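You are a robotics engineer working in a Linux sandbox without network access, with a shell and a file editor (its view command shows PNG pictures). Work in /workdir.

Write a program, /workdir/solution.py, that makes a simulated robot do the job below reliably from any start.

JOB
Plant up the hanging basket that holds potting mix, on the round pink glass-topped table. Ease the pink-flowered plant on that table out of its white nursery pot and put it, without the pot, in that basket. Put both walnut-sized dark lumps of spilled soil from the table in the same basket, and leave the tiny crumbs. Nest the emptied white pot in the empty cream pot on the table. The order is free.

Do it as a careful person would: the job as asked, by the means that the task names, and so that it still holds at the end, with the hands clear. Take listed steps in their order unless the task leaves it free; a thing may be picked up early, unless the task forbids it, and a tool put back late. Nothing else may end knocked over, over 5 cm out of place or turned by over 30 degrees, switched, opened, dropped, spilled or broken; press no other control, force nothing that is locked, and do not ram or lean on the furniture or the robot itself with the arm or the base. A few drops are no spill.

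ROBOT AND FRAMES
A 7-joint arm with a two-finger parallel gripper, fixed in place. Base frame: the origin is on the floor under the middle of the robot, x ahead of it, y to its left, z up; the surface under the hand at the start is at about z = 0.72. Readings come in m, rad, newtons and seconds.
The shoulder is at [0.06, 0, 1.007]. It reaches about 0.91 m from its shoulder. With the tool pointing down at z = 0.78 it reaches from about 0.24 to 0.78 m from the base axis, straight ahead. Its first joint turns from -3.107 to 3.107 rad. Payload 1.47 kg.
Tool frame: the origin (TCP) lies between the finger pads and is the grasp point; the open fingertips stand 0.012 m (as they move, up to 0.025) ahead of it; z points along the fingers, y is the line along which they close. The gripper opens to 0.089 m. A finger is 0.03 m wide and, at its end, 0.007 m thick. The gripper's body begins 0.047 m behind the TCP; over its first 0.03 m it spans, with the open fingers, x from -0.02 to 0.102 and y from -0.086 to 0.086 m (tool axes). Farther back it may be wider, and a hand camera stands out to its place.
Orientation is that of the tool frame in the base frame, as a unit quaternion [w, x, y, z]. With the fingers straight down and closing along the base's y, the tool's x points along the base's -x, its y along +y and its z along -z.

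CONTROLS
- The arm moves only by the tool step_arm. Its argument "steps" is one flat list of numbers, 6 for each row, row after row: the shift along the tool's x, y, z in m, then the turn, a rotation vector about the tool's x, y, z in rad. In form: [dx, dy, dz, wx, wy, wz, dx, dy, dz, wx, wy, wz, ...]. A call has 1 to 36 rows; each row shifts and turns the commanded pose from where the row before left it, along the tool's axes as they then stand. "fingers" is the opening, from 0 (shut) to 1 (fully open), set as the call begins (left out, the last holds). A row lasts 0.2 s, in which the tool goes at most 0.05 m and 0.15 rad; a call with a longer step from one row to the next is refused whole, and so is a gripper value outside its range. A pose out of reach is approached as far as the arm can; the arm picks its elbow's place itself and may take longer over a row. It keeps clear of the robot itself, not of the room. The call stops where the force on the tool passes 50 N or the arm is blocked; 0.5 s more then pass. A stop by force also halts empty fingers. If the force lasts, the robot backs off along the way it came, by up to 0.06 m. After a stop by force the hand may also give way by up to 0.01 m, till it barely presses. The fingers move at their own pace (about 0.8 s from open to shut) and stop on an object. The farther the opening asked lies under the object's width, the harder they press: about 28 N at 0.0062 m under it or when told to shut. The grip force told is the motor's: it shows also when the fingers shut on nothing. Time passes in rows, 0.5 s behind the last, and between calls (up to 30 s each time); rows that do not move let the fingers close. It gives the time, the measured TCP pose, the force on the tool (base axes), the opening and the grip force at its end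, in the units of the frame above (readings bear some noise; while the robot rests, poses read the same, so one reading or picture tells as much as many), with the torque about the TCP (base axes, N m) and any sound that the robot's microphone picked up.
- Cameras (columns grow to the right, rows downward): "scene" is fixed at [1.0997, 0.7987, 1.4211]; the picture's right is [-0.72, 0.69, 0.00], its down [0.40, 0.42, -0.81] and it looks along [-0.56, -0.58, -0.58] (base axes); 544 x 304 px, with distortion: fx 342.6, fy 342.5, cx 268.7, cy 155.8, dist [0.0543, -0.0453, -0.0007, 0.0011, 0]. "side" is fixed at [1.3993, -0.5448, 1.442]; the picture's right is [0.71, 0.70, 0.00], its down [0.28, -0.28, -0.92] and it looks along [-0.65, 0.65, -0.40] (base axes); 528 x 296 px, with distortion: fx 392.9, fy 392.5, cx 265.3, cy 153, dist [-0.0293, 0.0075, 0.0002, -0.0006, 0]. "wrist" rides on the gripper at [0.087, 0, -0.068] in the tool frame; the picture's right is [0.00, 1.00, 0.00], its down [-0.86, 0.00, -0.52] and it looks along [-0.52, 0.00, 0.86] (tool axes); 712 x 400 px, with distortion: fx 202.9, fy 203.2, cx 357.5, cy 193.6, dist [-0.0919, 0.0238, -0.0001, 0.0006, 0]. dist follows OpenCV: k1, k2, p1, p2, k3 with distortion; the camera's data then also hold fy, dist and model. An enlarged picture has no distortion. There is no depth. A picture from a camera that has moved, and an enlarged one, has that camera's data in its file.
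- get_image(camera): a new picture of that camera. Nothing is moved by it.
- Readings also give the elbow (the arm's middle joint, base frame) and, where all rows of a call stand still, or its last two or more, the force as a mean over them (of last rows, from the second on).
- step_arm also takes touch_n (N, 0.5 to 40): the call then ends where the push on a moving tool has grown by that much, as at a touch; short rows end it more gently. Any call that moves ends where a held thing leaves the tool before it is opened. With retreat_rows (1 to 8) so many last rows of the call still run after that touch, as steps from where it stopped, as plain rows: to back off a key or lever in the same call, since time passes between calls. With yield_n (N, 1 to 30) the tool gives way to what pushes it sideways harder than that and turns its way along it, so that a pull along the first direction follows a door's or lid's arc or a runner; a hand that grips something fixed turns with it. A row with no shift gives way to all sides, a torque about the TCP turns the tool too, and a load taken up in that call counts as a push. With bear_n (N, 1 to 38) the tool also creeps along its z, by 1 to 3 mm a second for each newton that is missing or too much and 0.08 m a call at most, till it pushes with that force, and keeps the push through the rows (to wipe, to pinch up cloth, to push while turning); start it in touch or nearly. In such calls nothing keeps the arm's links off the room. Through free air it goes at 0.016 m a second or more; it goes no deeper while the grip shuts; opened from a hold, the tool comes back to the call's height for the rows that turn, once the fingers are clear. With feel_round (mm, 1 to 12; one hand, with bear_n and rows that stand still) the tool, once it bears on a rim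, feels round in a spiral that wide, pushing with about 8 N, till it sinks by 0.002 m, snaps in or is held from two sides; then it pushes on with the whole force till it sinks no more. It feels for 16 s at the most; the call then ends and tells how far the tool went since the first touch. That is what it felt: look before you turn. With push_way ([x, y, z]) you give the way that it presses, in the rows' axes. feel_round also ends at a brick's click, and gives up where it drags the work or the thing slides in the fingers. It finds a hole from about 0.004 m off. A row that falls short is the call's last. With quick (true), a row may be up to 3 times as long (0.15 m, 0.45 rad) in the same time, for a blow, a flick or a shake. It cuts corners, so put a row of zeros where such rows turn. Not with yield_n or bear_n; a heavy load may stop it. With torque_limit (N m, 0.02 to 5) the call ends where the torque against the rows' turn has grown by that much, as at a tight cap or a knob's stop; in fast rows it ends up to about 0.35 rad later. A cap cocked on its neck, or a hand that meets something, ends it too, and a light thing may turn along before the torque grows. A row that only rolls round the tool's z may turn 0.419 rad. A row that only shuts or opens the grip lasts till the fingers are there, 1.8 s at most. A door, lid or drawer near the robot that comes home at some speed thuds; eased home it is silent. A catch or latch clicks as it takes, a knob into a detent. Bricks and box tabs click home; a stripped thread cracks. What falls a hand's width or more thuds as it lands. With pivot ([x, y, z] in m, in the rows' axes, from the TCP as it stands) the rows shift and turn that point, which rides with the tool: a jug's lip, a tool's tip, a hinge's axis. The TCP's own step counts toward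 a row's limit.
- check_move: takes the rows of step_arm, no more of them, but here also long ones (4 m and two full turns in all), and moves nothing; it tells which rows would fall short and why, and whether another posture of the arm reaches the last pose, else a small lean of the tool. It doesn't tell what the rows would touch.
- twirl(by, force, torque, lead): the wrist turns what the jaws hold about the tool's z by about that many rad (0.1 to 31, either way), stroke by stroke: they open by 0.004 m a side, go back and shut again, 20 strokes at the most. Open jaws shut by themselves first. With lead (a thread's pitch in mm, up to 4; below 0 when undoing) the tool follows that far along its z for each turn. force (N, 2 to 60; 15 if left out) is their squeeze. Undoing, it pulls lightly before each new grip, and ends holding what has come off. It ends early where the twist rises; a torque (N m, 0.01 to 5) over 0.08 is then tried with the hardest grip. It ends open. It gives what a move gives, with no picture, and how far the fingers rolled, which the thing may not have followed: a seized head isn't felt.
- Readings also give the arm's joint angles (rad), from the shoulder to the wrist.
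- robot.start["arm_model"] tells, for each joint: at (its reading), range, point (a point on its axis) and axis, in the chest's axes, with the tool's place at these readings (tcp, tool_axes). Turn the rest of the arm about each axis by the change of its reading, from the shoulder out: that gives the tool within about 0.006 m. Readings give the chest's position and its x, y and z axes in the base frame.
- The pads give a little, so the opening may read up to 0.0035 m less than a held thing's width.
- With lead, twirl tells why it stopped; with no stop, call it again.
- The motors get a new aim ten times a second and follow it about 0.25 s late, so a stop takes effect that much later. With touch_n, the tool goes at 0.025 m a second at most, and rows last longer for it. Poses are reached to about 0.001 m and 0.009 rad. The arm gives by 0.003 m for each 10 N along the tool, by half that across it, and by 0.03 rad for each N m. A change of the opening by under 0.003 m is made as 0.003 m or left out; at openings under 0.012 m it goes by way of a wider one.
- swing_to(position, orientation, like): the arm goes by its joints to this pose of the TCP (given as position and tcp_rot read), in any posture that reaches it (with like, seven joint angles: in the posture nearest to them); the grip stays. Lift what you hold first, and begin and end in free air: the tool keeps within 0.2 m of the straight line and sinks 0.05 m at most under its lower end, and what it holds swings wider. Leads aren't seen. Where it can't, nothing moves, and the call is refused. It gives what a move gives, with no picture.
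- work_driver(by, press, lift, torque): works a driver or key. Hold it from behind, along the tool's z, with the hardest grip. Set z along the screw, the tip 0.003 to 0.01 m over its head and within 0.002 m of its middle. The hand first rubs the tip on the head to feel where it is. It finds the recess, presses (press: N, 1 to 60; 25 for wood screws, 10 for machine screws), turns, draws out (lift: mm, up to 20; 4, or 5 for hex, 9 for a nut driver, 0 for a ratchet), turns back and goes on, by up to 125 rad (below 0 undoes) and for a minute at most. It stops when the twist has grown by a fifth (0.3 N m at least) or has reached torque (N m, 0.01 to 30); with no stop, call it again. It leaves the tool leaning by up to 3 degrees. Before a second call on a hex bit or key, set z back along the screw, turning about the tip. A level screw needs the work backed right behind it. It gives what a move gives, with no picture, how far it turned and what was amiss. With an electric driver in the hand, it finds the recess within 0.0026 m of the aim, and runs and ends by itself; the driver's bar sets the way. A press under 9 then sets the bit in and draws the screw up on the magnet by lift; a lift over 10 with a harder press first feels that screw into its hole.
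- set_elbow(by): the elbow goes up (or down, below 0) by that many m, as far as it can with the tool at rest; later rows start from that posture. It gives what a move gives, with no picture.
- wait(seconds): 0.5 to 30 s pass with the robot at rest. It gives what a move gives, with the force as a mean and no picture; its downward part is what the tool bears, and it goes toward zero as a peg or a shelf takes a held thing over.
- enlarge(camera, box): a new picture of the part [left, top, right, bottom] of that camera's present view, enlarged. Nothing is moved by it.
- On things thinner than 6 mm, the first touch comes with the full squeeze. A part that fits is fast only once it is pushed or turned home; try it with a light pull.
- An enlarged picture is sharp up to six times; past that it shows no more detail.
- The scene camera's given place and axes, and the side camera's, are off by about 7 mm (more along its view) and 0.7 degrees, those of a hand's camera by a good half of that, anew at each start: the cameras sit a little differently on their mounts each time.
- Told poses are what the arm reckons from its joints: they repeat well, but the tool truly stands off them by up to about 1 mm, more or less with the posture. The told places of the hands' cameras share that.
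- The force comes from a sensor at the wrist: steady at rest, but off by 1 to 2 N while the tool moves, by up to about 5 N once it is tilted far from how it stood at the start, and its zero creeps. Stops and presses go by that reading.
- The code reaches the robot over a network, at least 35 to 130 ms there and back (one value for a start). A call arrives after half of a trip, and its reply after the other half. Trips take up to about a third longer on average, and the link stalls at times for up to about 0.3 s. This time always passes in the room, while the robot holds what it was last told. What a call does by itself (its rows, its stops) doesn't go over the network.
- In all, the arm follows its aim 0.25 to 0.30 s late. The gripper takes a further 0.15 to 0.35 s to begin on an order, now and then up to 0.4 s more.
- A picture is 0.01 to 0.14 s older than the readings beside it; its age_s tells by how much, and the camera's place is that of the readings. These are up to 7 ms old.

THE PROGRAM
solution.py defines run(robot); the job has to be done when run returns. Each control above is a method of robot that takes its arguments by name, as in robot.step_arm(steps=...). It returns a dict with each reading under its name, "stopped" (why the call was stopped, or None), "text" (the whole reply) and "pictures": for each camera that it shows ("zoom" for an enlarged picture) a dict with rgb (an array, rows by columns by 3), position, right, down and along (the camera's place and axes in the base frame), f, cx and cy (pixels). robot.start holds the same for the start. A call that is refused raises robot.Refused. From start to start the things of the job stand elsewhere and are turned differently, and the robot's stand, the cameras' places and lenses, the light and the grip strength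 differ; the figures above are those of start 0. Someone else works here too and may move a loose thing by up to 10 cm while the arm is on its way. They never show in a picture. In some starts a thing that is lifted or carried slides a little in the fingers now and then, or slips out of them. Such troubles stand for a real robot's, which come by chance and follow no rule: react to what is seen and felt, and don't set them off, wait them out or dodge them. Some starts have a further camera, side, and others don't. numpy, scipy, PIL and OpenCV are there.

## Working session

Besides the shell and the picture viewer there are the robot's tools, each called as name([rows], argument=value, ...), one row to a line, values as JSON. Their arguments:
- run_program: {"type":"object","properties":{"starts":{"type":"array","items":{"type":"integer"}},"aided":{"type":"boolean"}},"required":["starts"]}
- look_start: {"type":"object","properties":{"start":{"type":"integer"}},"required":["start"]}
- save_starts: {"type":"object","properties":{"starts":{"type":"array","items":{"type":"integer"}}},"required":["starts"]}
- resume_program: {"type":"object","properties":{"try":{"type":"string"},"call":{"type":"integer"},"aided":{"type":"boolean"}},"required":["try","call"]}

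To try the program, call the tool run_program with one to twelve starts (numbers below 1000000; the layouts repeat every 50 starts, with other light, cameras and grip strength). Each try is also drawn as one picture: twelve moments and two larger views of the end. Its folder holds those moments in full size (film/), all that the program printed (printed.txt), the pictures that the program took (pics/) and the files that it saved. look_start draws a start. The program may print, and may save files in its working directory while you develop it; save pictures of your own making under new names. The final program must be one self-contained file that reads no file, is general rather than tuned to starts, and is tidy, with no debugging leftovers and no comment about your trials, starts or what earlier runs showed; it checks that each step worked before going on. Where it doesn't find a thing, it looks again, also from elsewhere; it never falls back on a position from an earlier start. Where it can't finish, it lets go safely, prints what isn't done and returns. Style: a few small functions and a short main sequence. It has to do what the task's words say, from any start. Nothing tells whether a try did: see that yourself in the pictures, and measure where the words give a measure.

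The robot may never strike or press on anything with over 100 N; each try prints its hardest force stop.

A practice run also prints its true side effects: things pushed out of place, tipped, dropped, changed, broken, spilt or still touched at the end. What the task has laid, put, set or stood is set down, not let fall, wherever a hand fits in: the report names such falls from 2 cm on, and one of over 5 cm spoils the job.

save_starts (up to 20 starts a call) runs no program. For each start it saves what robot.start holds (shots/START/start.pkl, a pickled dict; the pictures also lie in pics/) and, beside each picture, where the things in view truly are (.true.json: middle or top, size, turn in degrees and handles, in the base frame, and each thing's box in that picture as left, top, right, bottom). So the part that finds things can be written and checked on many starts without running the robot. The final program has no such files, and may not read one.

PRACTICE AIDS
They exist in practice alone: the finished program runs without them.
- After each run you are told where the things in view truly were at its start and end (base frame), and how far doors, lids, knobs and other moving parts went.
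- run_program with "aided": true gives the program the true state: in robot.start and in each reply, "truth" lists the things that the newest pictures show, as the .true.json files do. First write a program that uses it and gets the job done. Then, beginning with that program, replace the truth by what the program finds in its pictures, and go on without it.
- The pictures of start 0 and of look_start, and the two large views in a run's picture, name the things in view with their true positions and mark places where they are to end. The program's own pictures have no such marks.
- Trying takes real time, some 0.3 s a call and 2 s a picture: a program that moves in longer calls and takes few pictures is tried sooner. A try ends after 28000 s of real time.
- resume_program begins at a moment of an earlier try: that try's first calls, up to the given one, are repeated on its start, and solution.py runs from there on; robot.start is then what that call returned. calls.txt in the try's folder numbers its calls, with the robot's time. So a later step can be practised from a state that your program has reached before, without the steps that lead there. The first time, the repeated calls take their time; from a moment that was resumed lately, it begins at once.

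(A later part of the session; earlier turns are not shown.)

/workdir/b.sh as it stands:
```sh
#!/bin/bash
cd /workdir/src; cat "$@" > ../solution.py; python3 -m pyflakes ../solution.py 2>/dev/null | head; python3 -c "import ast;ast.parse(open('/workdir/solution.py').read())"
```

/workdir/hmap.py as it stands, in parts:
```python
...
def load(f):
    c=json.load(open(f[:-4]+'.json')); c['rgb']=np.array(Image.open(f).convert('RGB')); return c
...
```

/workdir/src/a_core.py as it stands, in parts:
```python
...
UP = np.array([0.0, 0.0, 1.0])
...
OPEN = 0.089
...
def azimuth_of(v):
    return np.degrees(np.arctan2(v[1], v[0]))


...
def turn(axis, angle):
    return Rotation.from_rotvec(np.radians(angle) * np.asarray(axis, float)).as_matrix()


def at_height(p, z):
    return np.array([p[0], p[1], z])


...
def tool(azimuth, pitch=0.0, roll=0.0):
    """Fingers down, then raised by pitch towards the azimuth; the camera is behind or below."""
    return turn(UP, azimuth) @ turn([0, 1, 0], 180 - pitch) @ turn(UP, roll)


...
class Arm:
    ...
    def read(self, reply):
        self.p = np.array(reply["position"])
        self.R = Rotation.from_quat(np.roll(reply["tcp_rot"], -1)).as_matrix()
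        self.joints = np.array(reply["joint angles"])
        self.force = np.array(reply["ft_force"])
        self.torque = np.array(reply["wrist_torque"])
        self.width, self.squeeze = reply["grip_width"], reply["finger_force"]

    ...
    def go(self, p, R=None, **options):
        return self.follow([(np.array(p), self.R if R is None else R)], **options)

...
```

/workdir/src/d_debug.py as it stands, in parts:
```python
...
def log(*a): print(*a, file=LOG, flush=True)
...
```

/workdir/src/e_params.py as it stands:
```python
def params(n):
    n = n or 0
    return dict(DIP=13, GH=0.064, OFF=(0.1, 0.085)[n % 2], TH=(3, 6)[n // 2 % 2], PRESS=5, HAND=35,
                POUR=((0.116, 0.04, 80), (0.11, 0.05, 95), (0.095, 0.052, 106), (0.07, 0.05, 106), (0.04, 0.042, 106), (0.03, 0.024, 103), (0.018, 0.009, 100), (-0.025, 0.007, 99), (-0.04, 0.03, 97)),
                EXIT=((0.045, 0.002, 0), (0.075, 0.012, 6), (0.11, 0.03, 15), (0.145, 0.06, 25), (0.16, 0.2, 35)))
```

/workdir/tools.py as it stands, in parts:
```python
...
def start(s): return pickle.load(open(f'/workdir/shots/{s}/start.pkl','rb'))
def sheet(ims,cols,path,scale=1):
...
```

View /workdir/start0/pics/000_side.png

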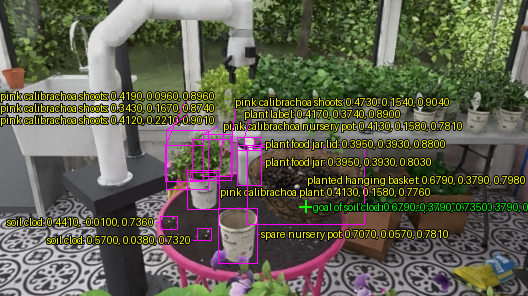

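```bash
cd /workdir; cat tools.py pics.py ortho.py show.sh; ls runs/072_start5; ls shots/5 shots/5/pics; python3 -c "
import pickle
n=0
for s in range(50):
    d=pickle.load(open(f'shots/{s}/start.pkl','rb'))
    print(s,[ (k,v['rgb'].shape[:2],round(v['f'])) for k,v in d['pictures'].items() if k!='wrist'], round(d['pictures']['wrist']['f']), d['pictures']['wrist']['rgb'].shape[:2]) if s<8 else None
    n+='side' in d['pictures']
print(n)
"
```

```text
import json,pickle,glob,numpy as np,cv2
from PIL import Image
def truth(s):
    out={}
    for f in sorted(glob.glob(f'/workdir/shots/{s}/pics/*.true.json')):
        for t in json.load(open(f))['things']:
            out[(t['name'],tuple(t['centre']))]=t
    return list(out.values())
def start(s): return pickle.load(open(f'/workdir/shots/{s}/start.pkl','rb'))
def sheet(ims,cols,path,scale=1):
    h=max(i.shape[0] for i in ims); w=max(i.shape[1] for i in ims)
    rows=(len(ims)+cols-1)//cols
    S=np.zeros((rows*h,cols*w,3),np.uint8)
    for k,i in enumerate(ims):
        S[k//cols*h:k//cols*h+i.shape[0],k%cols*w:k%cols*w+i.shape[1]]=i
    if scale!=1: S=cv2.resize(S,None,fx=scale,fy=scale,interpolation=cv2.INTER_CUBIC if scale>1 else cv2.INTER_AREA)
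    Image.fromarray(S).save(path)
import sys
from tools import *
d=sys.argv[1]; pat=sys.argv[2] if len(sys.argv)>2 else '*'; cols=int(sys.argv[3]) if len(sys.argv)>3 else 2; sc=float(sys.argv[4]) if len(sys.argv)>4 else 1
fs=[f for f in sorted(glob.glob(f'/workdir/runs/{d}/pics/{pat}.png')) if '/000_' not in f]
print([f.split('/')[-1] for f in fs])
sheet([np.array(Image.open(f).convert('RGB')) for f in fs],cols,'/workdir/v/p.png',sc)
from tools import *
def proj(c,P):
    d=P-np.array(c['position']); x=d@np.array(c['right']); y=d@np.array(c['down']); z=d@np.array(c['along'])
    z=np.where(z>0.02,z,np.nan); x=x/z;y=y/z; r2=x*x+y*y
    k=c.get('dist',[0]*5); g=1+k[0]*r2+k[1]*r2*r2
    g=np.where(r2<5,g,np.nan)
    return np.stack([c['f']*x*g+c['cx'],c.get('fy',c['f'])*y*g+c['cy']],-1)
def ortho(c,z=0.72,x0=0.2,x1=1.05,y0=-0.2,y1=0.65,res=0.002):
    X,Y=np.meshgrid(np.arange(x1,x0,-res),np.arange(y1,y0,-res),indexing='ij')
    uv=np.nan_to_num(proj(c,np.stack([X,Y,X*0+z],-1)),nan=-9).astype(np.float32)
    im=cv2.remap(np.ascontiguousarray(c['rgb']),uv[...,0],uv[...,1],cv2.INTER_CUBIC)
    for v in np.arange(-1,1.2,0.1):
        i=int(round((x1-v)/res)); j=int(round((y1-v)/res))
        if 0<=i<im.shape[0]: im[i,::6]=255; cv2.putText(im,'%.1f'%v,(2,i),0,0.35,(255,255,0))
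        if 0<=j<im.shape[1]: im[::6,j]=255; cv2.putText(im,'%.1f'%v,(j,10),0,0.35,(255,255,0))
    return im
if __name__=='__main__':
    ims=[]
    for s in (0,32):
        for k,c in start(s)['pictures'].items(): ims.append(ortho(c))
    sheet(ims,3,'v/ortho.png')
#!/bin/bash
# show.sh RUN from to [maxlines]
grep -v "^[0-9]* get_image sh\[[-0-9, ]*\]$" /workdir/runs/$1/log.txt | sed -n "/$2/,/$3/p" | sed 's/ in row [0-9]*: the force on the tool cha.\?/ TOUCH/; s/ y-\?[0-9]*)/)/g' | cut -c1-${5:-140} | head -${4:-40}
calls.txt
film
film.png
log.txt
pics
printed.txt
snap01_tour0.pkl
snap02_tour1.pkl
snap03_zoom.pkl
snap04_tour2.pkl
snap05_clod.pkl
snap06_drop.pkl
snap07_clod.pkl
snap08_clod.pkl
snap09_drop.pkl
snap10_potted.pkl
snap11_held0.pkl
snap12_held1.pkl
snap13_held2.pkl
snap14_held3.pkl
snap15_held4.pkl
snap16_stood.pkl
snap17_after.pkl
snap18_rim.pkl
snap19_over.pkl
snap20_nested.pkl
snap21_ball.pkl
snap22_ball2.pkl
snap23_ballheld.pkl
snap24_ballover.pkl
snap25_end.pkl
solution.py
shots/5:
pics
start.pkl

shots/5/pics:
000_scene.json
000_scene.png
000_scene.true.json
000_side.json
000_side.png
000_side.true.json
000_wrist.json
000_wrist.png
000_wrist.true.json
0 [('scene', (304, 544), 343), ('side', (296, 528), 393)] 203 (400, 712)
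1 [('scene', (304, 544), 399), ('side', (296, 528), 393)] 203 (400, 712)
2 [('scene', (304, 544), 301), ('side', (296, 528), 393)] 203 (400, 712)
3 [('scene', (304, 544), 410), ('side', (296, 528), 393)] 203 (400, 712)
4 [('scene', (304, 544), 410), ('side', (296, 528), 342)] 203 (400, 712)
5 [('scene', (304, 544), 355), ('side', (296, 528), 336)] 203 (400, 712)
6 [('scene', (304, 544), 410), ('side', (296, 528), 393)] 203 (400, 712)
7 [('scene', (304, 544), 404), ('side', (296, 528), 393)] 203 (400, 712)
50
```

```bash
cd /workdir; python3 -c "
from tools import *
sheet([start(s)['pictures']['scene']['rgb'] for s in (0,1,2,3,4,5,6,7,9,12,15,37)],3,'v/p.png')
sheet([start(s)['pictures']['wrist']['rgb'] for s in (0,1,2,3,4,5,6,7,9,12,15,37)],3,'v/q.png',0.75)
"
```

```text
(no output)
```

View /workdir/v/p.png

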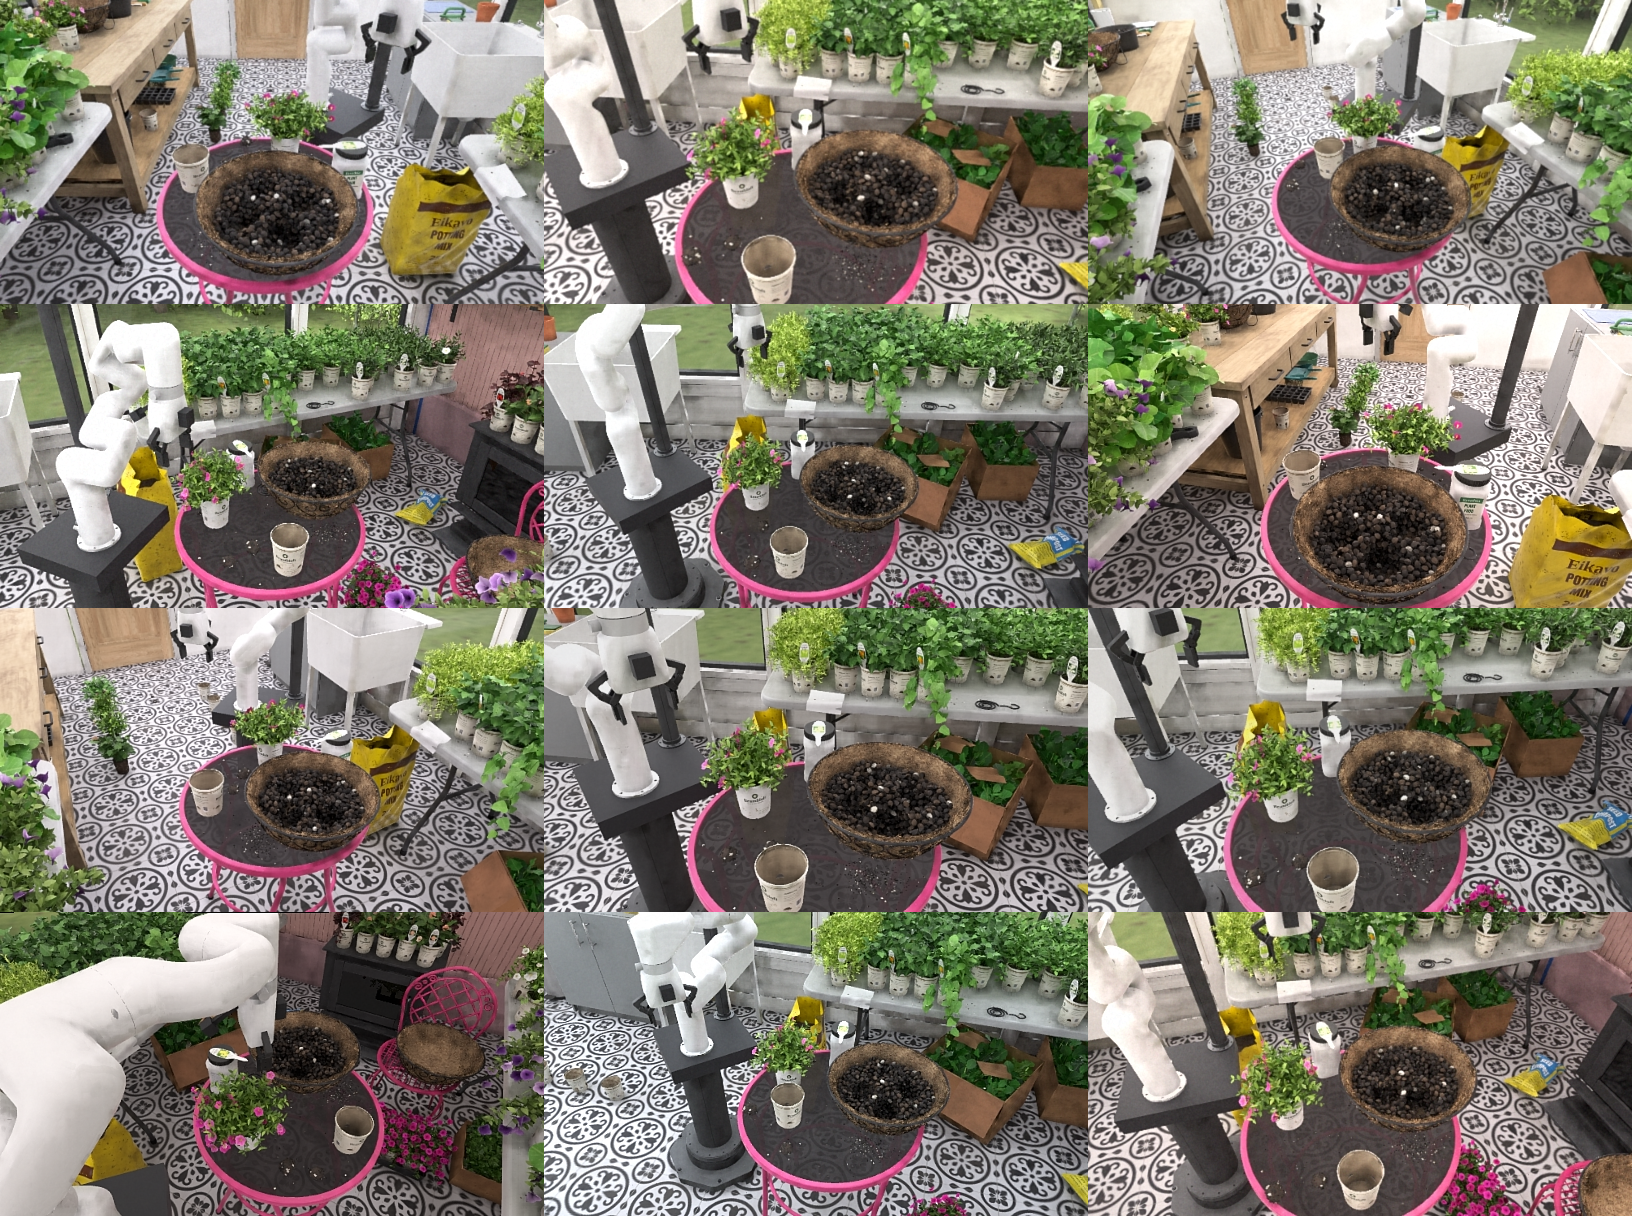

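View /workdir/v/q.png

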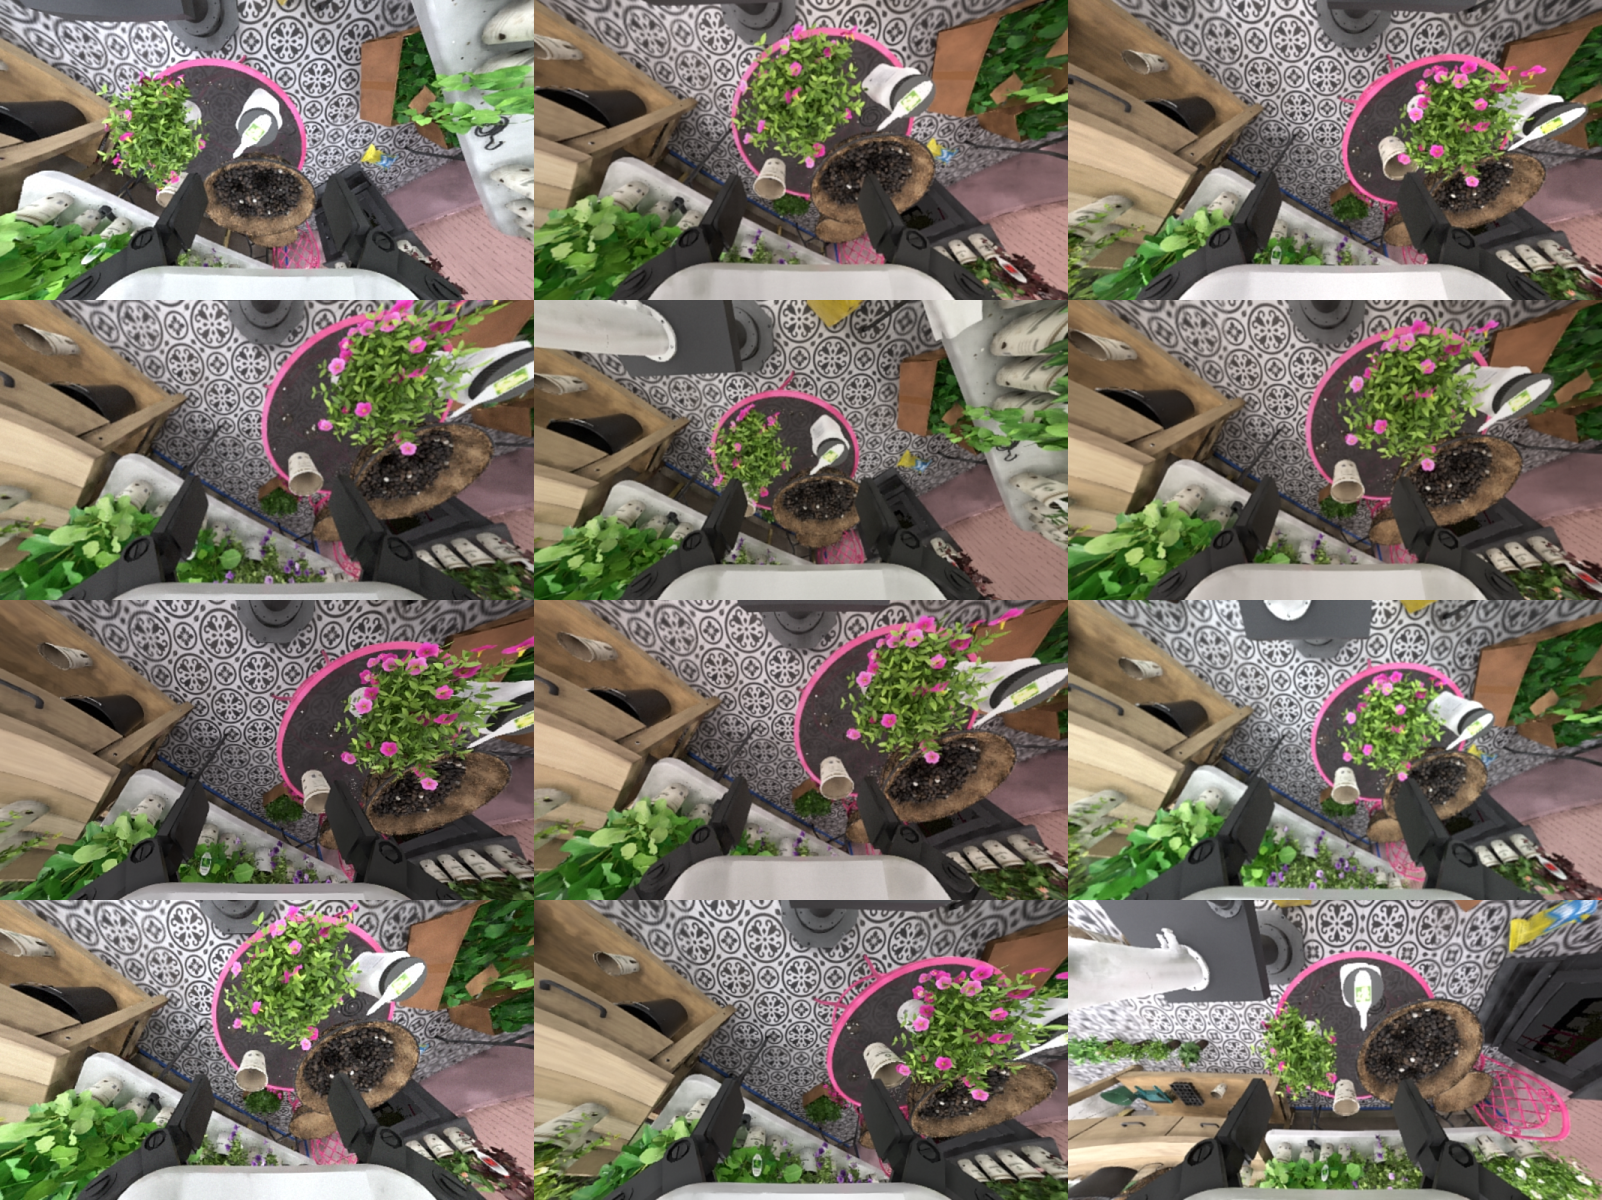

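```bash
cd /workdir; cat >> tools.py <<'E'
def snaps(run,tag='*'):
    return [pickle.load(open(f,'rb')) for f in sorted(glob.glob(f'/workdir/runs/{run}/snap*_{tag}.pkl'))]
E
python3 -c "
from tools import *
S=snaps('072_start5')
sheet([s['pic']['rgb'] for s in S if s['tag'] in ('tour0','tour1','zoom','tour2','potted','after')],2,'v/p.png')
sheet([s['pic']['rgb'] for s in S if s['tag'] in ('rim','over','nested','ball','ball2','end')],2,'v/q.png')
"
```

```text
(no output)
```

View /workdir/v/p.png

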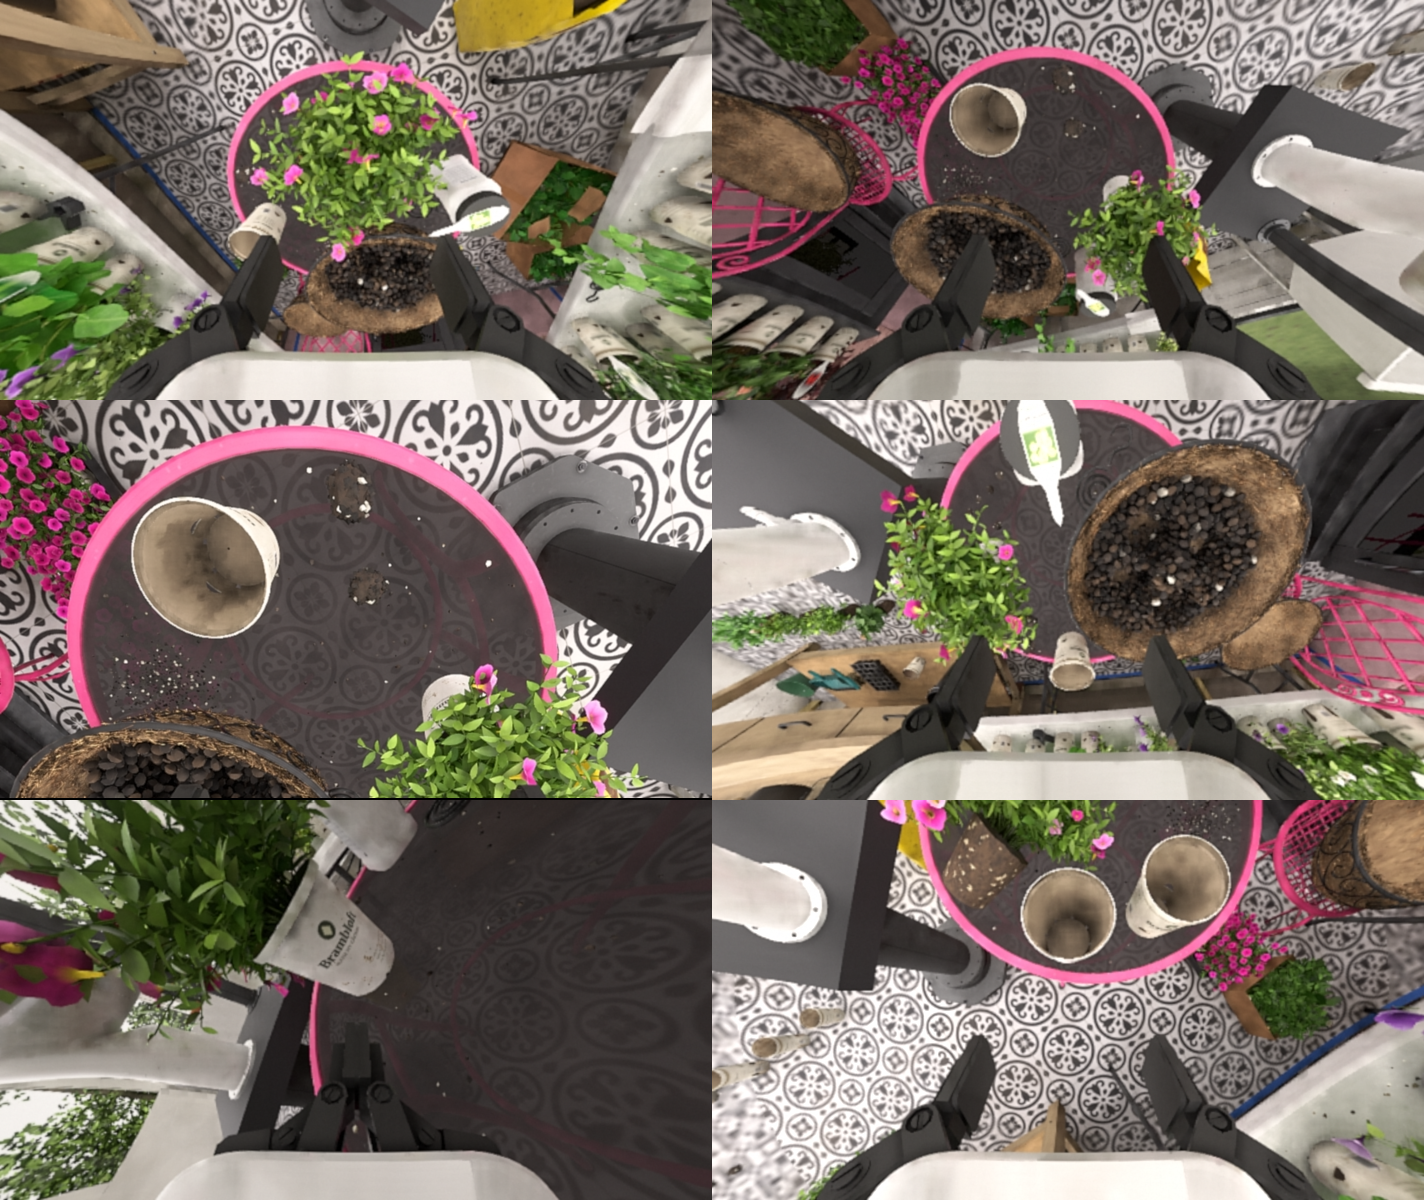

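View /workdir/v/q.png

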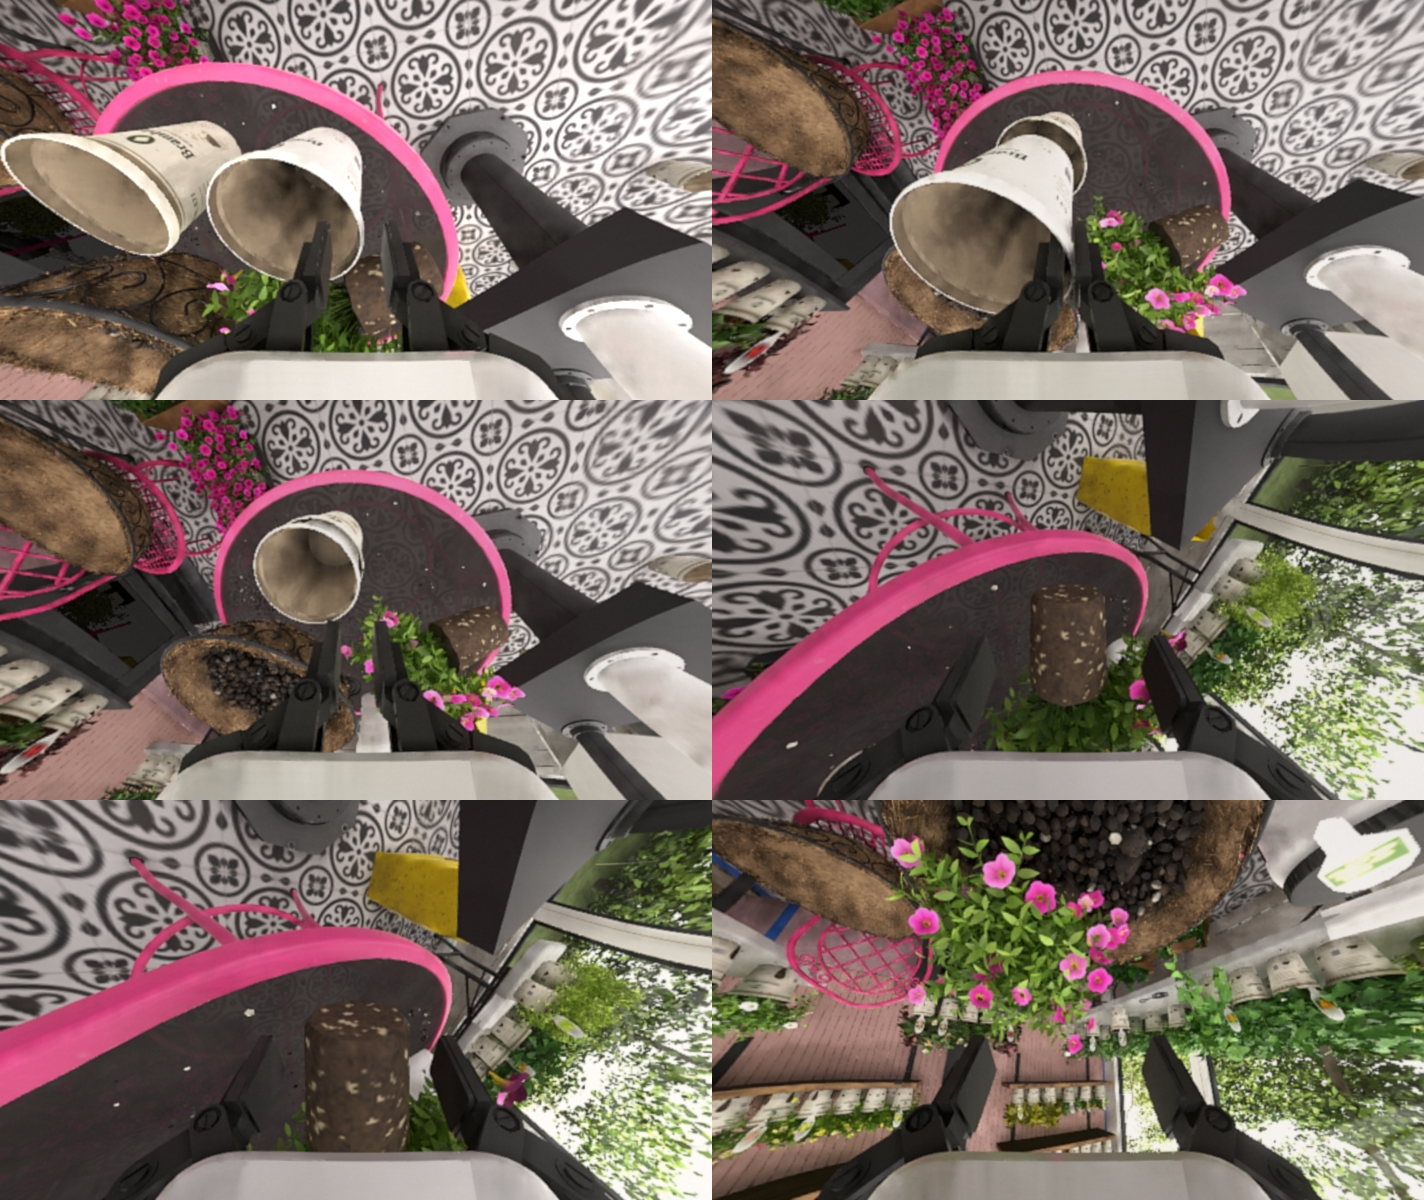

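```bash
cd /workdir; cat src/p3.py; ls -d runs/077*; head -c 1500 runs/077_start5/log.txt | tail -c 900; grep -h "^M\|^R" runs/077_start5/log.txt | cut -c1-220 | head -12
```

```text
def probe(robot):
    arm = Arm(robot); rng = np.random.default_rng(1); R0 = arm.R; told = []
    def ask(w, rows=1):
        t = robot.last.get('time_s', 0); r = robot.step_arm(steps=[0.0] * 6 * rows, fingers=w / 1000 / OPEN); arm.read(r)
        odd = arm.width * 1000 < w - 0.9 or arm.squeeze > 4 * (arm.width * 1000 - w) + 3 or (arm.width * 1000 > w + 1.5 and arm.squeeze < 0.6)
        if odd and not told: told.append(1); log('SEQ text', r['text'].replace('\n', ' | ')[:500])
        return '%s%.1f:%.1f/%.0f(%.1f)' % ('ODD' * int(odd), w, arm.width * 1000, arm.squeeze, r['time_s'] - t), odd
    def reset(w, turned):
        robot.step_arm(steps=[0.0] * 6, fingers=w / 1000 / OPEN)
        c = [np.array(t['centre']) for t in robot.last['truth'] if t['name'] == 'soil clod' and t['centre'][2] < 0.76][0]
        R = turn(UP, rng.uniform(-50, 50)) @ R0 if turned else arm.R
        arm.go(at_height(c, 0.7455) + rng.uniform(-0.003, 0.003) * R[:, 1], R, step=0.01)
    for k in range(36):
        reset(56, True); out = []; mode = 'AAB'[k % 3]
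        w = 44 + rng.uniform(0, 3)
        while w > 22:
            if mode == 'B':
                s, odd = ask(w + 3.3)
                if odd: out.append('open' + s)
            s, odd = ask(w)
            if odd or arm.squeeze > 0.6: out.append(s)
            if arm.squeeze > 2.5: break
            w -= 3.2 if mode == 'A' else 0.8
        W = arm.width * 1000; reset(W + 10, False); s, odd = ask(W - 2.5)
        log('SEQ', mode, *out, ' C', s)
runs/077_start5
6) F0,1,-0 w43.6/0 j 0.6 -0.3 -0.3 
9 (565 140 745) F1,0,0 w43.6/0 j 0.6 -0.3 -0.3 
10 (565 140 745) F1,0,1 w33.2/5 j 0.6 -0.3 -0.3  cl41(565 139 732 t0 y47)
SEQ A 31.6:33.6/4(1.4)  C 31.1:33.2/5(1.5)
11 (565 139 745) F1,0,-0 w56.4/0 j 0.6 -0.3 -0.3 
12 (564 138 745) F1,0,-1 w56.4/0 j 0.6 -0.4 0.0  cr(673 76 781 t0 y-40)
13 (564 138 745) F1,0,-1 w46.4/0 j 0.6 -0.4 0.0 
14 (564 138 745) F1,0,-0 w43.2/0 j 0.6 -0.4 0.0 
15 (564 138 745) F1,0,-0 w40.4/0 j 0.6 -0.4 0.0 
16 (564 138 745) F1,0,-0 w37.6/2 j 0.6 -0.4 0.0 
17 (564 138 745) F1,0,-0 w36.8/5 j 0.6 -0.4 0.0 
18 (564 138 745) F1,0,-0 w46.8/0 j 0.6 -0.4 0.0 
19 (564 138 745) F1,0,-0 w46.8/0 j 0.6 -0.4 0.0 
20 (564 138 746) F0,0,0 w36.8/6 j 0.6 -0.4 0.0 
SEQ A 36.9:37.6/2(1.4) 33.7:36.8/5(1.0)  C 34.3:36.8/6(1.2)
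21 (564 138 745) F1,0,-0 w56.0/0 j 0.6 -0.4 0.0 
22 (563 140 745) F0,-0,0 w56.0/0 j 0.6 -0.3 -0.4 
23 (563 140 745) F1,-0,0 w5
```

```bash
cd /workdir; grep -h "^SEQ" runs/077_start5/log.txt | cut -c5-200 | sed 's/([0-9.]*)//g' | head -40; head -3 runs/077_start5/calls.txt | cut -c1-200; grep -n "" runs/072_start5/log.txt | sed -n 14,24p | cut -c1-120
```

```text
A 31.6:33.6/4  C 31.1:33.2/5
A 36.9:37.6/2 33.7:36.8/5  C 34.3:36.8/6
text time_s: 160.9 | position: [0.5631, 0.1396, 0.7454] | tcp_rot: [0.0, 0.976, 0.219, 0.001] | ft_force: [0.5, 0.1, 0.5] | mean force: [0.53, -0.03, 0.47] | wrist_torque: [-0.02, 0.07, 0.0] | gri
B 34.3:34.4/1 33.5:34.4/1 32.7:34.4/2 openODD35.2:34.4/3 31.9:33.6/3  C 31.1:33.6/4
A 35.3:37.6/2 32.1:36.0/8  C 33.5:36.4/5
A ODD38.2:38.8/7  C 36.3:36.4/0
B 36.7:36.8/1 35.9:36.8/2 35.1:36.8/2 openODD37.6:36.8/2 34.3:36.4/4  C 33.9:36.0/5
A 36.0:37.6/2 32.8:36.4/7  C 33.9:36.8/6
A 35.9:36.4/1 32.7:35.2/4  C 32.7:35.2/5
B 34.6:34.8/1 33.8:34.4/2 33.0:34.4/2 openODD35.5:34.4/2 32.2:34.0/4  C 31.5:33.2/3
A 35.8:36.4/2 32.6:35.6/4  C 33.1:35.6/5
A 33.0:33.2/1 29.8:32.4/4  C 29.9:31.6/4
B 35.9:36.8/2 35.1:36.4/1 openODD37.6:36.4/1 ODD34.3:34.8/18  C 32.3:35.2/6
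A 33.2:35.6/4  C 33.1:35.2/5
A ODD35.0:34.0/0 31.8:33.2/2 28.6:32.4/7  C 29.9:32.4/6
B 35.4:36.0/1 34.6:36.0/2 openODD37.1:36.0/2 33.8:35.6/4  C 33.1:35.2/4
A ODD33.1:31.2/18  C 28.7:31.2/5
A 35.0:35.6/1 31.8:34.4/6  C 31.9:34.4/5
B 34.1:34.4/1 33.3:34.0/2 32.5:34.0/2 openODD35.0:34.0/2 31.7:33.6/3  C 31.1:33.2/5
A 33.0:34.8/5  C 32.3:34.8/4
A 27.3:29.2/3  C 26.7:28.8/4
B 28.7:29.2/1 27.9:28.8/2 openODD30.4:28.8/2 27.1:28.4/4  C 25.9:28.4/5
A 30.5:32.8/3  C 30.3:32.0/4
A 30.1:31.6/2 26.9:30.8/7  C 28.3:31.2/6
B 32.0:32.4/1 31.2:32.0/1 ODD30.4:31.2/8  C 28.7:31.6/4
A 32.3:34.4/3  C 31.9:34.0/4
A 27.4:28.8/3  C 26.3:28.4/5
B 32.8:33.6/1 32.0:33.2/1 openODD34.5:33.2/2 ODD31.2:40.8/0 30.4:30.8/1 29.6:30.4/1 28.8:30.8/3  C 28.3:29.6/3
A 32.0:33.2/3  C 30.7:32.8/3
A 30.1:31.6/3  C 29.1:31.2/4
B 30.0:30.8/1 29.2:30.8/2 openODD31.7:30.8/2 28.4:30.4/4  C 27.9:30.0/5
A 33.4:33.2/1 ODD27.0:26.0/21  C 23.5:26.4/7
A ODD28.3:27.2/20  C 24.7:27.6/5
B 28.9:29.6/1 28.1:29.6/2 openODD30.6:29.6/2 27.3:29.2/4  C 26.7:28.8/5
A 30.4:32.0/4  C 29.5:32.0/4
A 23.7:25.2/4  C 22.7:25.2/5
B 31.8:33.2/2 openODD34.3:33.2/1 31.0:32.8/4  C 30.3:32.4/5
1 0.1 s get_image
2 0.2 s get_image
3 0.2 s get_image
14:26 (579 4 746) F1,-1,3 w47.6/2 j 0.6 -0.6 2.1 
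15:27 (579 5 746) F1,-0,3 w46.4/6 j 0.6 -0.6 2.1 
16:28 (579 5 746) F1,-0,3 w46.4/6 j 0.6 -0.6 2.1 
17:29 (578 6 751) F0,0,-0 w46.0/6 j 0.6 -0.6 2.1  cl49(579 5 741 t0 y118)
18:30 (556 67 925) F0,0,-0 w46.0/6 j 0.9 -0.8 2.5  cl49(558 66 914 t0 y118)
19:DROP [0.556 0.46  0.825] clear 0.011664616287237955 z [-0.  0. -1.] x [ 0.866 -0.5   -0.   ]
20:31 (554 225 932) F1,0,0 w46.0/6 j 1.0 -0.6 2.7  cl49(556 224 921 t0 y118)
21:32 (554 460 880) F1,0,0 w46.0/6 j 0.9 -0.2 1.2  cl49(555 460 870 t0 y-132)
22:35 (555 459 854) F1,0,-0 w46.0/6 j 0.9 -0.2 1.2 in row 9: the force on the tool chan cl49(555 459 843 t0 y-132)
23:36 (555 459 854) F1,0,-0 w46.0/6 j 0.9 -0.2 1.2 
24:37 (555 460 844) F0,-0,0 w46.0/6 j 0.9 -0.2 1.2 in row 4: the force on the tool chan cl49(555 460 834 t0 y-132)
```

```bash
cd /workdir; wc -l runs/077_start5/calls.txt; grep -v SEQ runs/077_start5/log.txt | tail -1 | cut -c1-40; cat runs/077_start5/printed.txt | head -5 | cut -c1-300; grep -n "" runs/072_start5/log.txt | sed -n 28,42p | cut -c1-100
cat > src/p4.py <<'E'
def probe(robot):
    arm = Arm(robot); rng = np.random.default_rng(1); R0 = arm.R
    def ask(w, rows=1):
        r = robot.step_arm(steps=[0.0] * 6 * rows, fingers=w / 1000 / OPEN); arm.read(r)
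        return '%.1f:%.1f/%.0f' % (w, arm.width * 1000, arm.squeeze)
    def reset(w, turned):
        robot.step_arm(steps=[0.0] * 6, fingers=w / 1000 / OPEN)
        c = [np.array(t['centre']) for t in robot.last['truth'] if t['name'] == 'soil clod' and t['centre'][2] < 0.76][0]
        R = turn(UP, rng.uniform(-50, 50)) @ R0 if turned else arm.R
        arm.go(at_height(c, 0.7465) + rng.uniform(-0.003, 0.003) * R[:, 1], R, step=0.01)
    for k in range(16):
        reset(56, True); t = robot.last['time_s']
        r = robot.twirl(by=0.1, force=3) if k % 2 else robot.twirl(by=-0.1, force=3, lead=-1)
        arm.read(r); W = arm.width * 1000
        if k < 2: log('SEQ', r['text'].replace('\n', ' | ')[:900])
        log('SEQ', k % 2, '%.1f/%.0f' % (W, arm.squeeze), 't%.1f' % (r['time_s'] - t), r['stopped'], ask(W - 10.5) if arm.squeeze < 0.6 and W < 50 else '')
E
./b.sh a_core.py b_truth.py c_task.py d_debug.py e_params.py p4.py
```

```text
838 runs/077_start5/calls.txt
777 (571 121 746) F0,0,0 w32.4/5 j 0.7 -
28:CLOD [0.532 0.086 0.732] clear 0.010322718536971417 z [ 0.     0.139 -0.99 ] x [-0.    -0.99  -0.
29:42 (533 58 945) F0,0,-0 w66.0/0 j 0.5 -0.5 1.5 
30:43 (532 78 807) F0,0,0 w66.0/0 j 0.6 -0.5 1.4  cl41(539 99 732 t0 y43)
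31:44 get_image cl41(549 120 732 t0 y44)
32:45 get_image cl41(557 136 732 t0 y44)
33:47 (532 59 945) F0,0,0 w66.0/0 j 0.6 -0.5 1.5  cl41(562 145 732 t0 y44)
34:SETBACK the clod has moved
35:48 (531 59 950) F0,0,-0 w66.0/0 j 0.6 -0.5 1.5 
36:CLOD [0.562 0.145 0.732] clear 0.01015782918407545 z [-0. -0. -1.] x [ 0.94   0.342 -0.   ]
37:50 (563 145 945) F0,0,0 w66.0/0 j 0.7 -0.4 -0.1 
38:51 (562 146 806) F1,0,1 w66.0/0 j 0.6 -0.3 -0.2 
39:55 (562 145 746) F1,0,-0 w66.0/0 j 0.6 -0.3 -0.3 
40:56 (561 145 746) F0,0,0 w53.2/0 j 0.6 -0.3 -0.3 
41:57 (561 145 746) F0,0,0 w50.0/0 j 0.6 -0.3 -0.3 
42:58 (561 145 746) F0,0,0 w46.0/0 j 0.6 -0.3 -0.3 
```

resume_program(try="072_start5", call=55, aided=true)

```text
start 5: the program ran to its end; ended at 235 s after 64 calls; force stops 0; side effects: soil clod broken; soil clod is still touched; picture: runs/078_start5/film.png
truly, at the start (base frame, m): pink calibrachoa plant middle [0.378, 0.193, 0.776], turned -45.0 degrees; planted hanging basket middle [0.643, 0.415, 0.798], turned -35.0 degrees; soil clod middle [0.578, 0.005, 0.736], turned 116.0 degrees; soil clod middle [0.532, 0.086, 0.732], turned 43.0 degrees; pink calibrachoa nursery pot middle [0.378, 0.193, 0.781], turned -165.0 degrees; spare nursery pot middle [0.672, 0.092, 0.781], turned -45.0 degrees; pink calibrachoa shoots middle [0.383, 0.132, 0.896], turned to 0.1 degrees (shut 0.0, open -50.0); pink calibrachoa shoots middle [0.438, 0.189, 0.904], turned to 0.1 degrees (shut 0.0, open -50.0); pink calibrachoa shoots middle [0.307, 0.202, 0.874], turned to 0.2 degrees (shut 0.0, open -50.0); pink calibrachoa shoots middle [0.376, 0.256, 0.901], turned to 0.2 degrees (shut 0.0, open -50.0); plant label middle [0.382, 0.409, 0.89], turned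 51.0 degrees; plant food jar lid middle [0.36, 0.428, 0.88], turned -39.0 degrees
truly, at the end (base frame, m): pink calibrachoa plant middle [0.378, 0.193, 0.776], turned -45.0 degrees; planted hanging basket middle [0.643, 0.415, 0.798], turned -35.0 degrees; soil clod middle [0.567, 0.432, 0.804], turned -146.0 degrees; soil clod middle [0.55, 0.125, 0.732], turned 34.0 degrees; pink calibrachoa nursery pot middle [0.378, 0.193, 0.781], turned -165.0 degrees; spare nursery pot middle [0.67, 0.042, 0.781], turned -33.0 degrees; pink calibrachoa shoots middle [0.438, 0.189, 0.904], turned to 0.1 degrees (shut 0.0, open -50.0); pink calibrachoa shoots middle [0.383, 0.132, 0.896], turned to 0.1 degrees (shut 0.0, open -50.0); soil crumb middle [0.346, 0.255, 0.725], turned -45.0 degrees; pink calibrachoa shoots middle [0.376, 0.256, 0.901], turned to 0.2 degrees (shut 0.0, open -50.0); pink calibrachoa shoots middle [0.307, 0.202, 0.874], turned to 0.2 degrees (shut 0.0, open -50.0); soil crumb middle [0.291, 0.277, 0.724], turned -45.0 degrees; soil crumb middle [0.3, 0.307, 0.725], turned -45.0 degrees; basket hanger cord middle [0.462, 0.427, 0.723]; soil crumb middle [0.304, 0.34, 0.724], turned -45.0 degrees; plant food jar middle [0.36, 0.428, 0.803], turned -39.0 degrees
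truly, parts that move: pink calibrachoa shoots turns from 0 (shut) to -50 (open) degrees: 0.1 at the start, 0.1 to 0.1 on the way, 0.1 at the end; pink calibrachoa shoots turns from 0 (shut) to -50 (open) degrees: 0.1 at the start, 0.1 to 0.1 on the way, 0.1 at the end; pink calibrachoa shoots turns from 0 (shut) to -50 (open) degrees: 0.2 at the start, 0.2 to 0.2 on the way, 0.2 at the end; pink calibrachoa shoots turns from 0 (shut) to -50 (open) degrees: 0.2 at the start, 0.2 to 0.2 on the way, 0.2 at the end
```

```bash
cd /workdir; grep -h "^SEQ" runs/078_start5/log.txt | cut -c5-900
```

```text
time_s: 81.8 | position: [0.5628, 0.1433, 0.7471] | tcp_rot: [0.0, 0.972, 0.233, 0.0] | ft_force: [0.7, 0.3, -0.3] | mean force: [0.79, 0.22, -0.27] | wrist_torque: [-0.04, 0.1, 0.0] | grip_width: 0.0264 | finger_force: 0.0 | joint angles: [0.56, 0.545, -0.288, 2.023, 0.262, 0.609, -0.375] | elbow: [0.233, 0.091, 1.2321] | chest position: [-0.0, 0.0001, 1.0069] | chest axes: [[1.0, 0.0, 0.0], [0.0, 1.0, 0.0], [0.0, 0.0, 1.0]] | fingers rolled: -0.105 | strokes: 1
0 26.4/0 t5.4 None 15.9:16.8/3
time_s: 91.9 | position: [0.563, 0.1401, 0.7464] | tcp_rot: [0.0, 0.984, -0.18, 0.003] | ft_force: [0.6, 0.2, -0.3] | mean force: [0.44, 0.25, -0.39] | wrist_torque: [-0.03, 0.08, 0.01] | grip_width: 0.024 | finger_force: 0.1 | joint angles: [0.702, 0.572, -0.438, 2.021, 0.396, 0.625, 0.365] | elbow: [0.2259, 0.1109, 1.2279] | chest position: [-0.0, 0.0001, 1.0069] | chest axes: [[1.0, 0.0, 0.0], [0.0, 1.0, 0.0], [0.0, 0.0, 1.0]] | fingers rolled: 0.105 | strokes: 1
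1 24.0/0 t5.4 None 13.5:16.4/6
0 24.0/0 t5.4 None 13.5:16.4/6
1 19.2/0 t5.3 None 8.7:12.8/10
0 19.2/0 t5.4 None 8.7:12.8/10
1 20.0/0 t6.0 None 9.5:14.4/11
0 19.2/0 t5.7 None 8.7:12.8/10
1 19.2/0 t5.3 None 8.7:12.8/10
0 19.2/0 t5.4 None 8.7:12.8/10
1 19.2/0 t5.6 None 8.7:12.8/10
0 19.2/0 t5.7 None 8.7:12.8/10
1 19.2/0 t6.0 None 8.7:12.8/10
0 18.8/0 t5.6 None 8.3:12.8/10
1 20.4/0 t5.6 None 9.9:13.2/6
0 19.2/0 t5.4 None 8.7:12.8/10
1 19.2/0 t5.4 None 8.7:12.8/10
```

```bash
cd /workdir; cat > src/p4.py <<'E'
def probe(robot):
    arm = Arm(robot); rng = np.random.default_rng(1); R0 = arm.R
    def ask(w, rows=1):
        r = robot.step_arm(steps=[0.0] * 6 * rows, fingers=w / 1000 / OPEN); arm.read(r)
        return '%.1f:%.1f/%.0f' % (w, arm.width * 1000, arm.squeeze)
    def clod(): return [t for t in robot.last['truth'] if t['name'] == 'soil clod' and t['centre'][2] < 0.76][0]
    ask(56); rel = None
    for w in np.arange(43, 25, -3.2):
        s = ask(w)
        if arm.squeeze > 2.5: break
    W = arm.width * 1000 + 0.6; log('SEQ first', s)
    rel = azimuth_of(-arm.R[:, 0]) - clod()['yaw']
    for k in range(60):
        ask(56); t = clod(); off, mis, depth = rng.uniform(-0.004, 0.004), rng.uniform(-20, 20), rng.uniform(0, 5)
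        az = t['yaw'] + rel + mis
        R = tool(az); arm.go(at_height(t['centre'], 0.747) + off * R[:, 1], R, step=0.01)
        s = ask(W - depth); f = arm.squeeze; w1 = arm.width * 1000; ask(W - depth, 2)
        log('SEQ d%.1f m%.0f o%.0f' % (depth, mis, off * 1000), s, '%.1f/%.0f' % (arm.width * 1000, arm.squeeze) if abs(arm.squeeze - f) > 1 or abs(arm.width * 1000 - w1) > 0.5 else '', 'ODD' * int(f > 10))
        if f > 14: ask(56); ask(w1 - 2); W = arm.width * 1000 + 0.6
E
./b.sh a_core.py b_truth.py c_task.py d_debug.py e_params.py p4.py
```

```text
(no output)
```

resume_program(try="072_start5", call=55, aided=true)

```text
start 5: the program ran to its end; ended at 375 s after 246 calls; force stops 0; side effects: soil clod is still touched; picture: runs/079_start5/film.png
truly, at the start (base frame, m): pink calibrachoa plant middle [0.378, 0.193, 0.776], turned -45.0 degrees; planted hanging basket middle [0.643, 0.415, 0.798], turned -35.0 degrees; soil clod middle [0.578, 0.005, 0.736], turned 116.0 degrees; soil clod middle [0.532, 0.086, 0.732], turned 43.0 degrees; pink calibrachoa nursery pot middle [0.378, 0.193, 0.781], turned -165.0 degrees; spare nursery pot middle [0.672, 0.092, 0.781], turned -45.0 degrees; pink calibrachoa shoots middle [0.383, 0.132, 0.896], turned to 0.1 degrees (shut 0.0, open -50.0); pink calibrachoa shoots middle [0.438, 0.189, 0.904], turned to 0.1 degrees (shut 0.0, open -50.0); pink calibrachoa shoots middle [0.307, 0.202, 0.874], turned to 0.2 degrees (shut 0.0, open -50.0); pink calibrachoa shoots middle [0.376, 0.256, 0.901], turned to 0.2 degrees (shut 0.0, open -50.0); plant label middle [0.382, 0.409, 0.89], turned 51.0 degrees; plant food jar lid middle [0.36, 0.428, 0.88], turned -39.0 degrees
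truly, at the end (base frame, m): pink calibrachoa plant middle [0.378, 0.193, 0.776], turned -45.0 degrees; planted hanging basket middle [0.643, 0.415, 0.798], turned -35.0 degrees; soil clod middle [0.567, 0.432, 0.804], turned -146.0 degrees; soil clod middle [0.568, 0.099, 0.732], turned 44.0 degrees; pink calibrachoa nursery pot middle [0.378, 0.193, 0.781], turned -165.0 degrees; spare nursery pot middle [0.677, 0.049, 0.781], turned -36.0 degrees; pink calibrachoa shoots middle [0.438, 0.189, 0.904], turned to 0.1 degrees (shut 0.0, open -50.0); pink calibrachoa shoots middle [0.383, 0.132, 0.896], turned to 0.1 degrees (shut 0.0, open -50.0); soil crumb middle [0.346, 0.255, 0.725], turned -45.0 degrees; pink calibrachoa shoots middle [0.376, 0.256, 0.901], turned to 0.2 degrees (shut 0.0, open -50.0); pink calibrachoa shoots middle [0.307, 0.202, 0.874], turned to 0.2 degrees (shut 0.0, open -50.0); soil crumb middle [0.291, 0.277, 0.724], turned -45.0 degrees; soil crumb middle [0.3, 0.307, 0.725], turned -45.0 degrees; soil crumb middle [0.304, 0.34, 0.724], turned -45.0 degrees; plant food jar middle [0.36, 0.428, 0.803], turned -39.0 degrees; plant label middle [0.382, 0.409, 0.89], turned 51.0 degrees
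truly, parts that move: pink calibrachoa shoots turns from 0 (shut) to -50 (open) degrees: 0.1 at the start, 0.1 to 0.1 on the way, 0.1 at the end; pink calibrachoa shoots turns from 0 (shut) to -50 (open) degrees: 0.1 at the start, 0.1 to 0.1 on the way, 0.1 at the end; pink calibrachoa shoots turns from 0 (shut) to -50 (open) degrees: 0.2 at the start, 0.2 to 0.2 on the way, 0.2 at the end; pink calibrachoa shoots turns from 0 (shut) to -50 (open) degrees: 0.2 at the start, 0.2 to 0.2 on the way, 0.2 at the end
```

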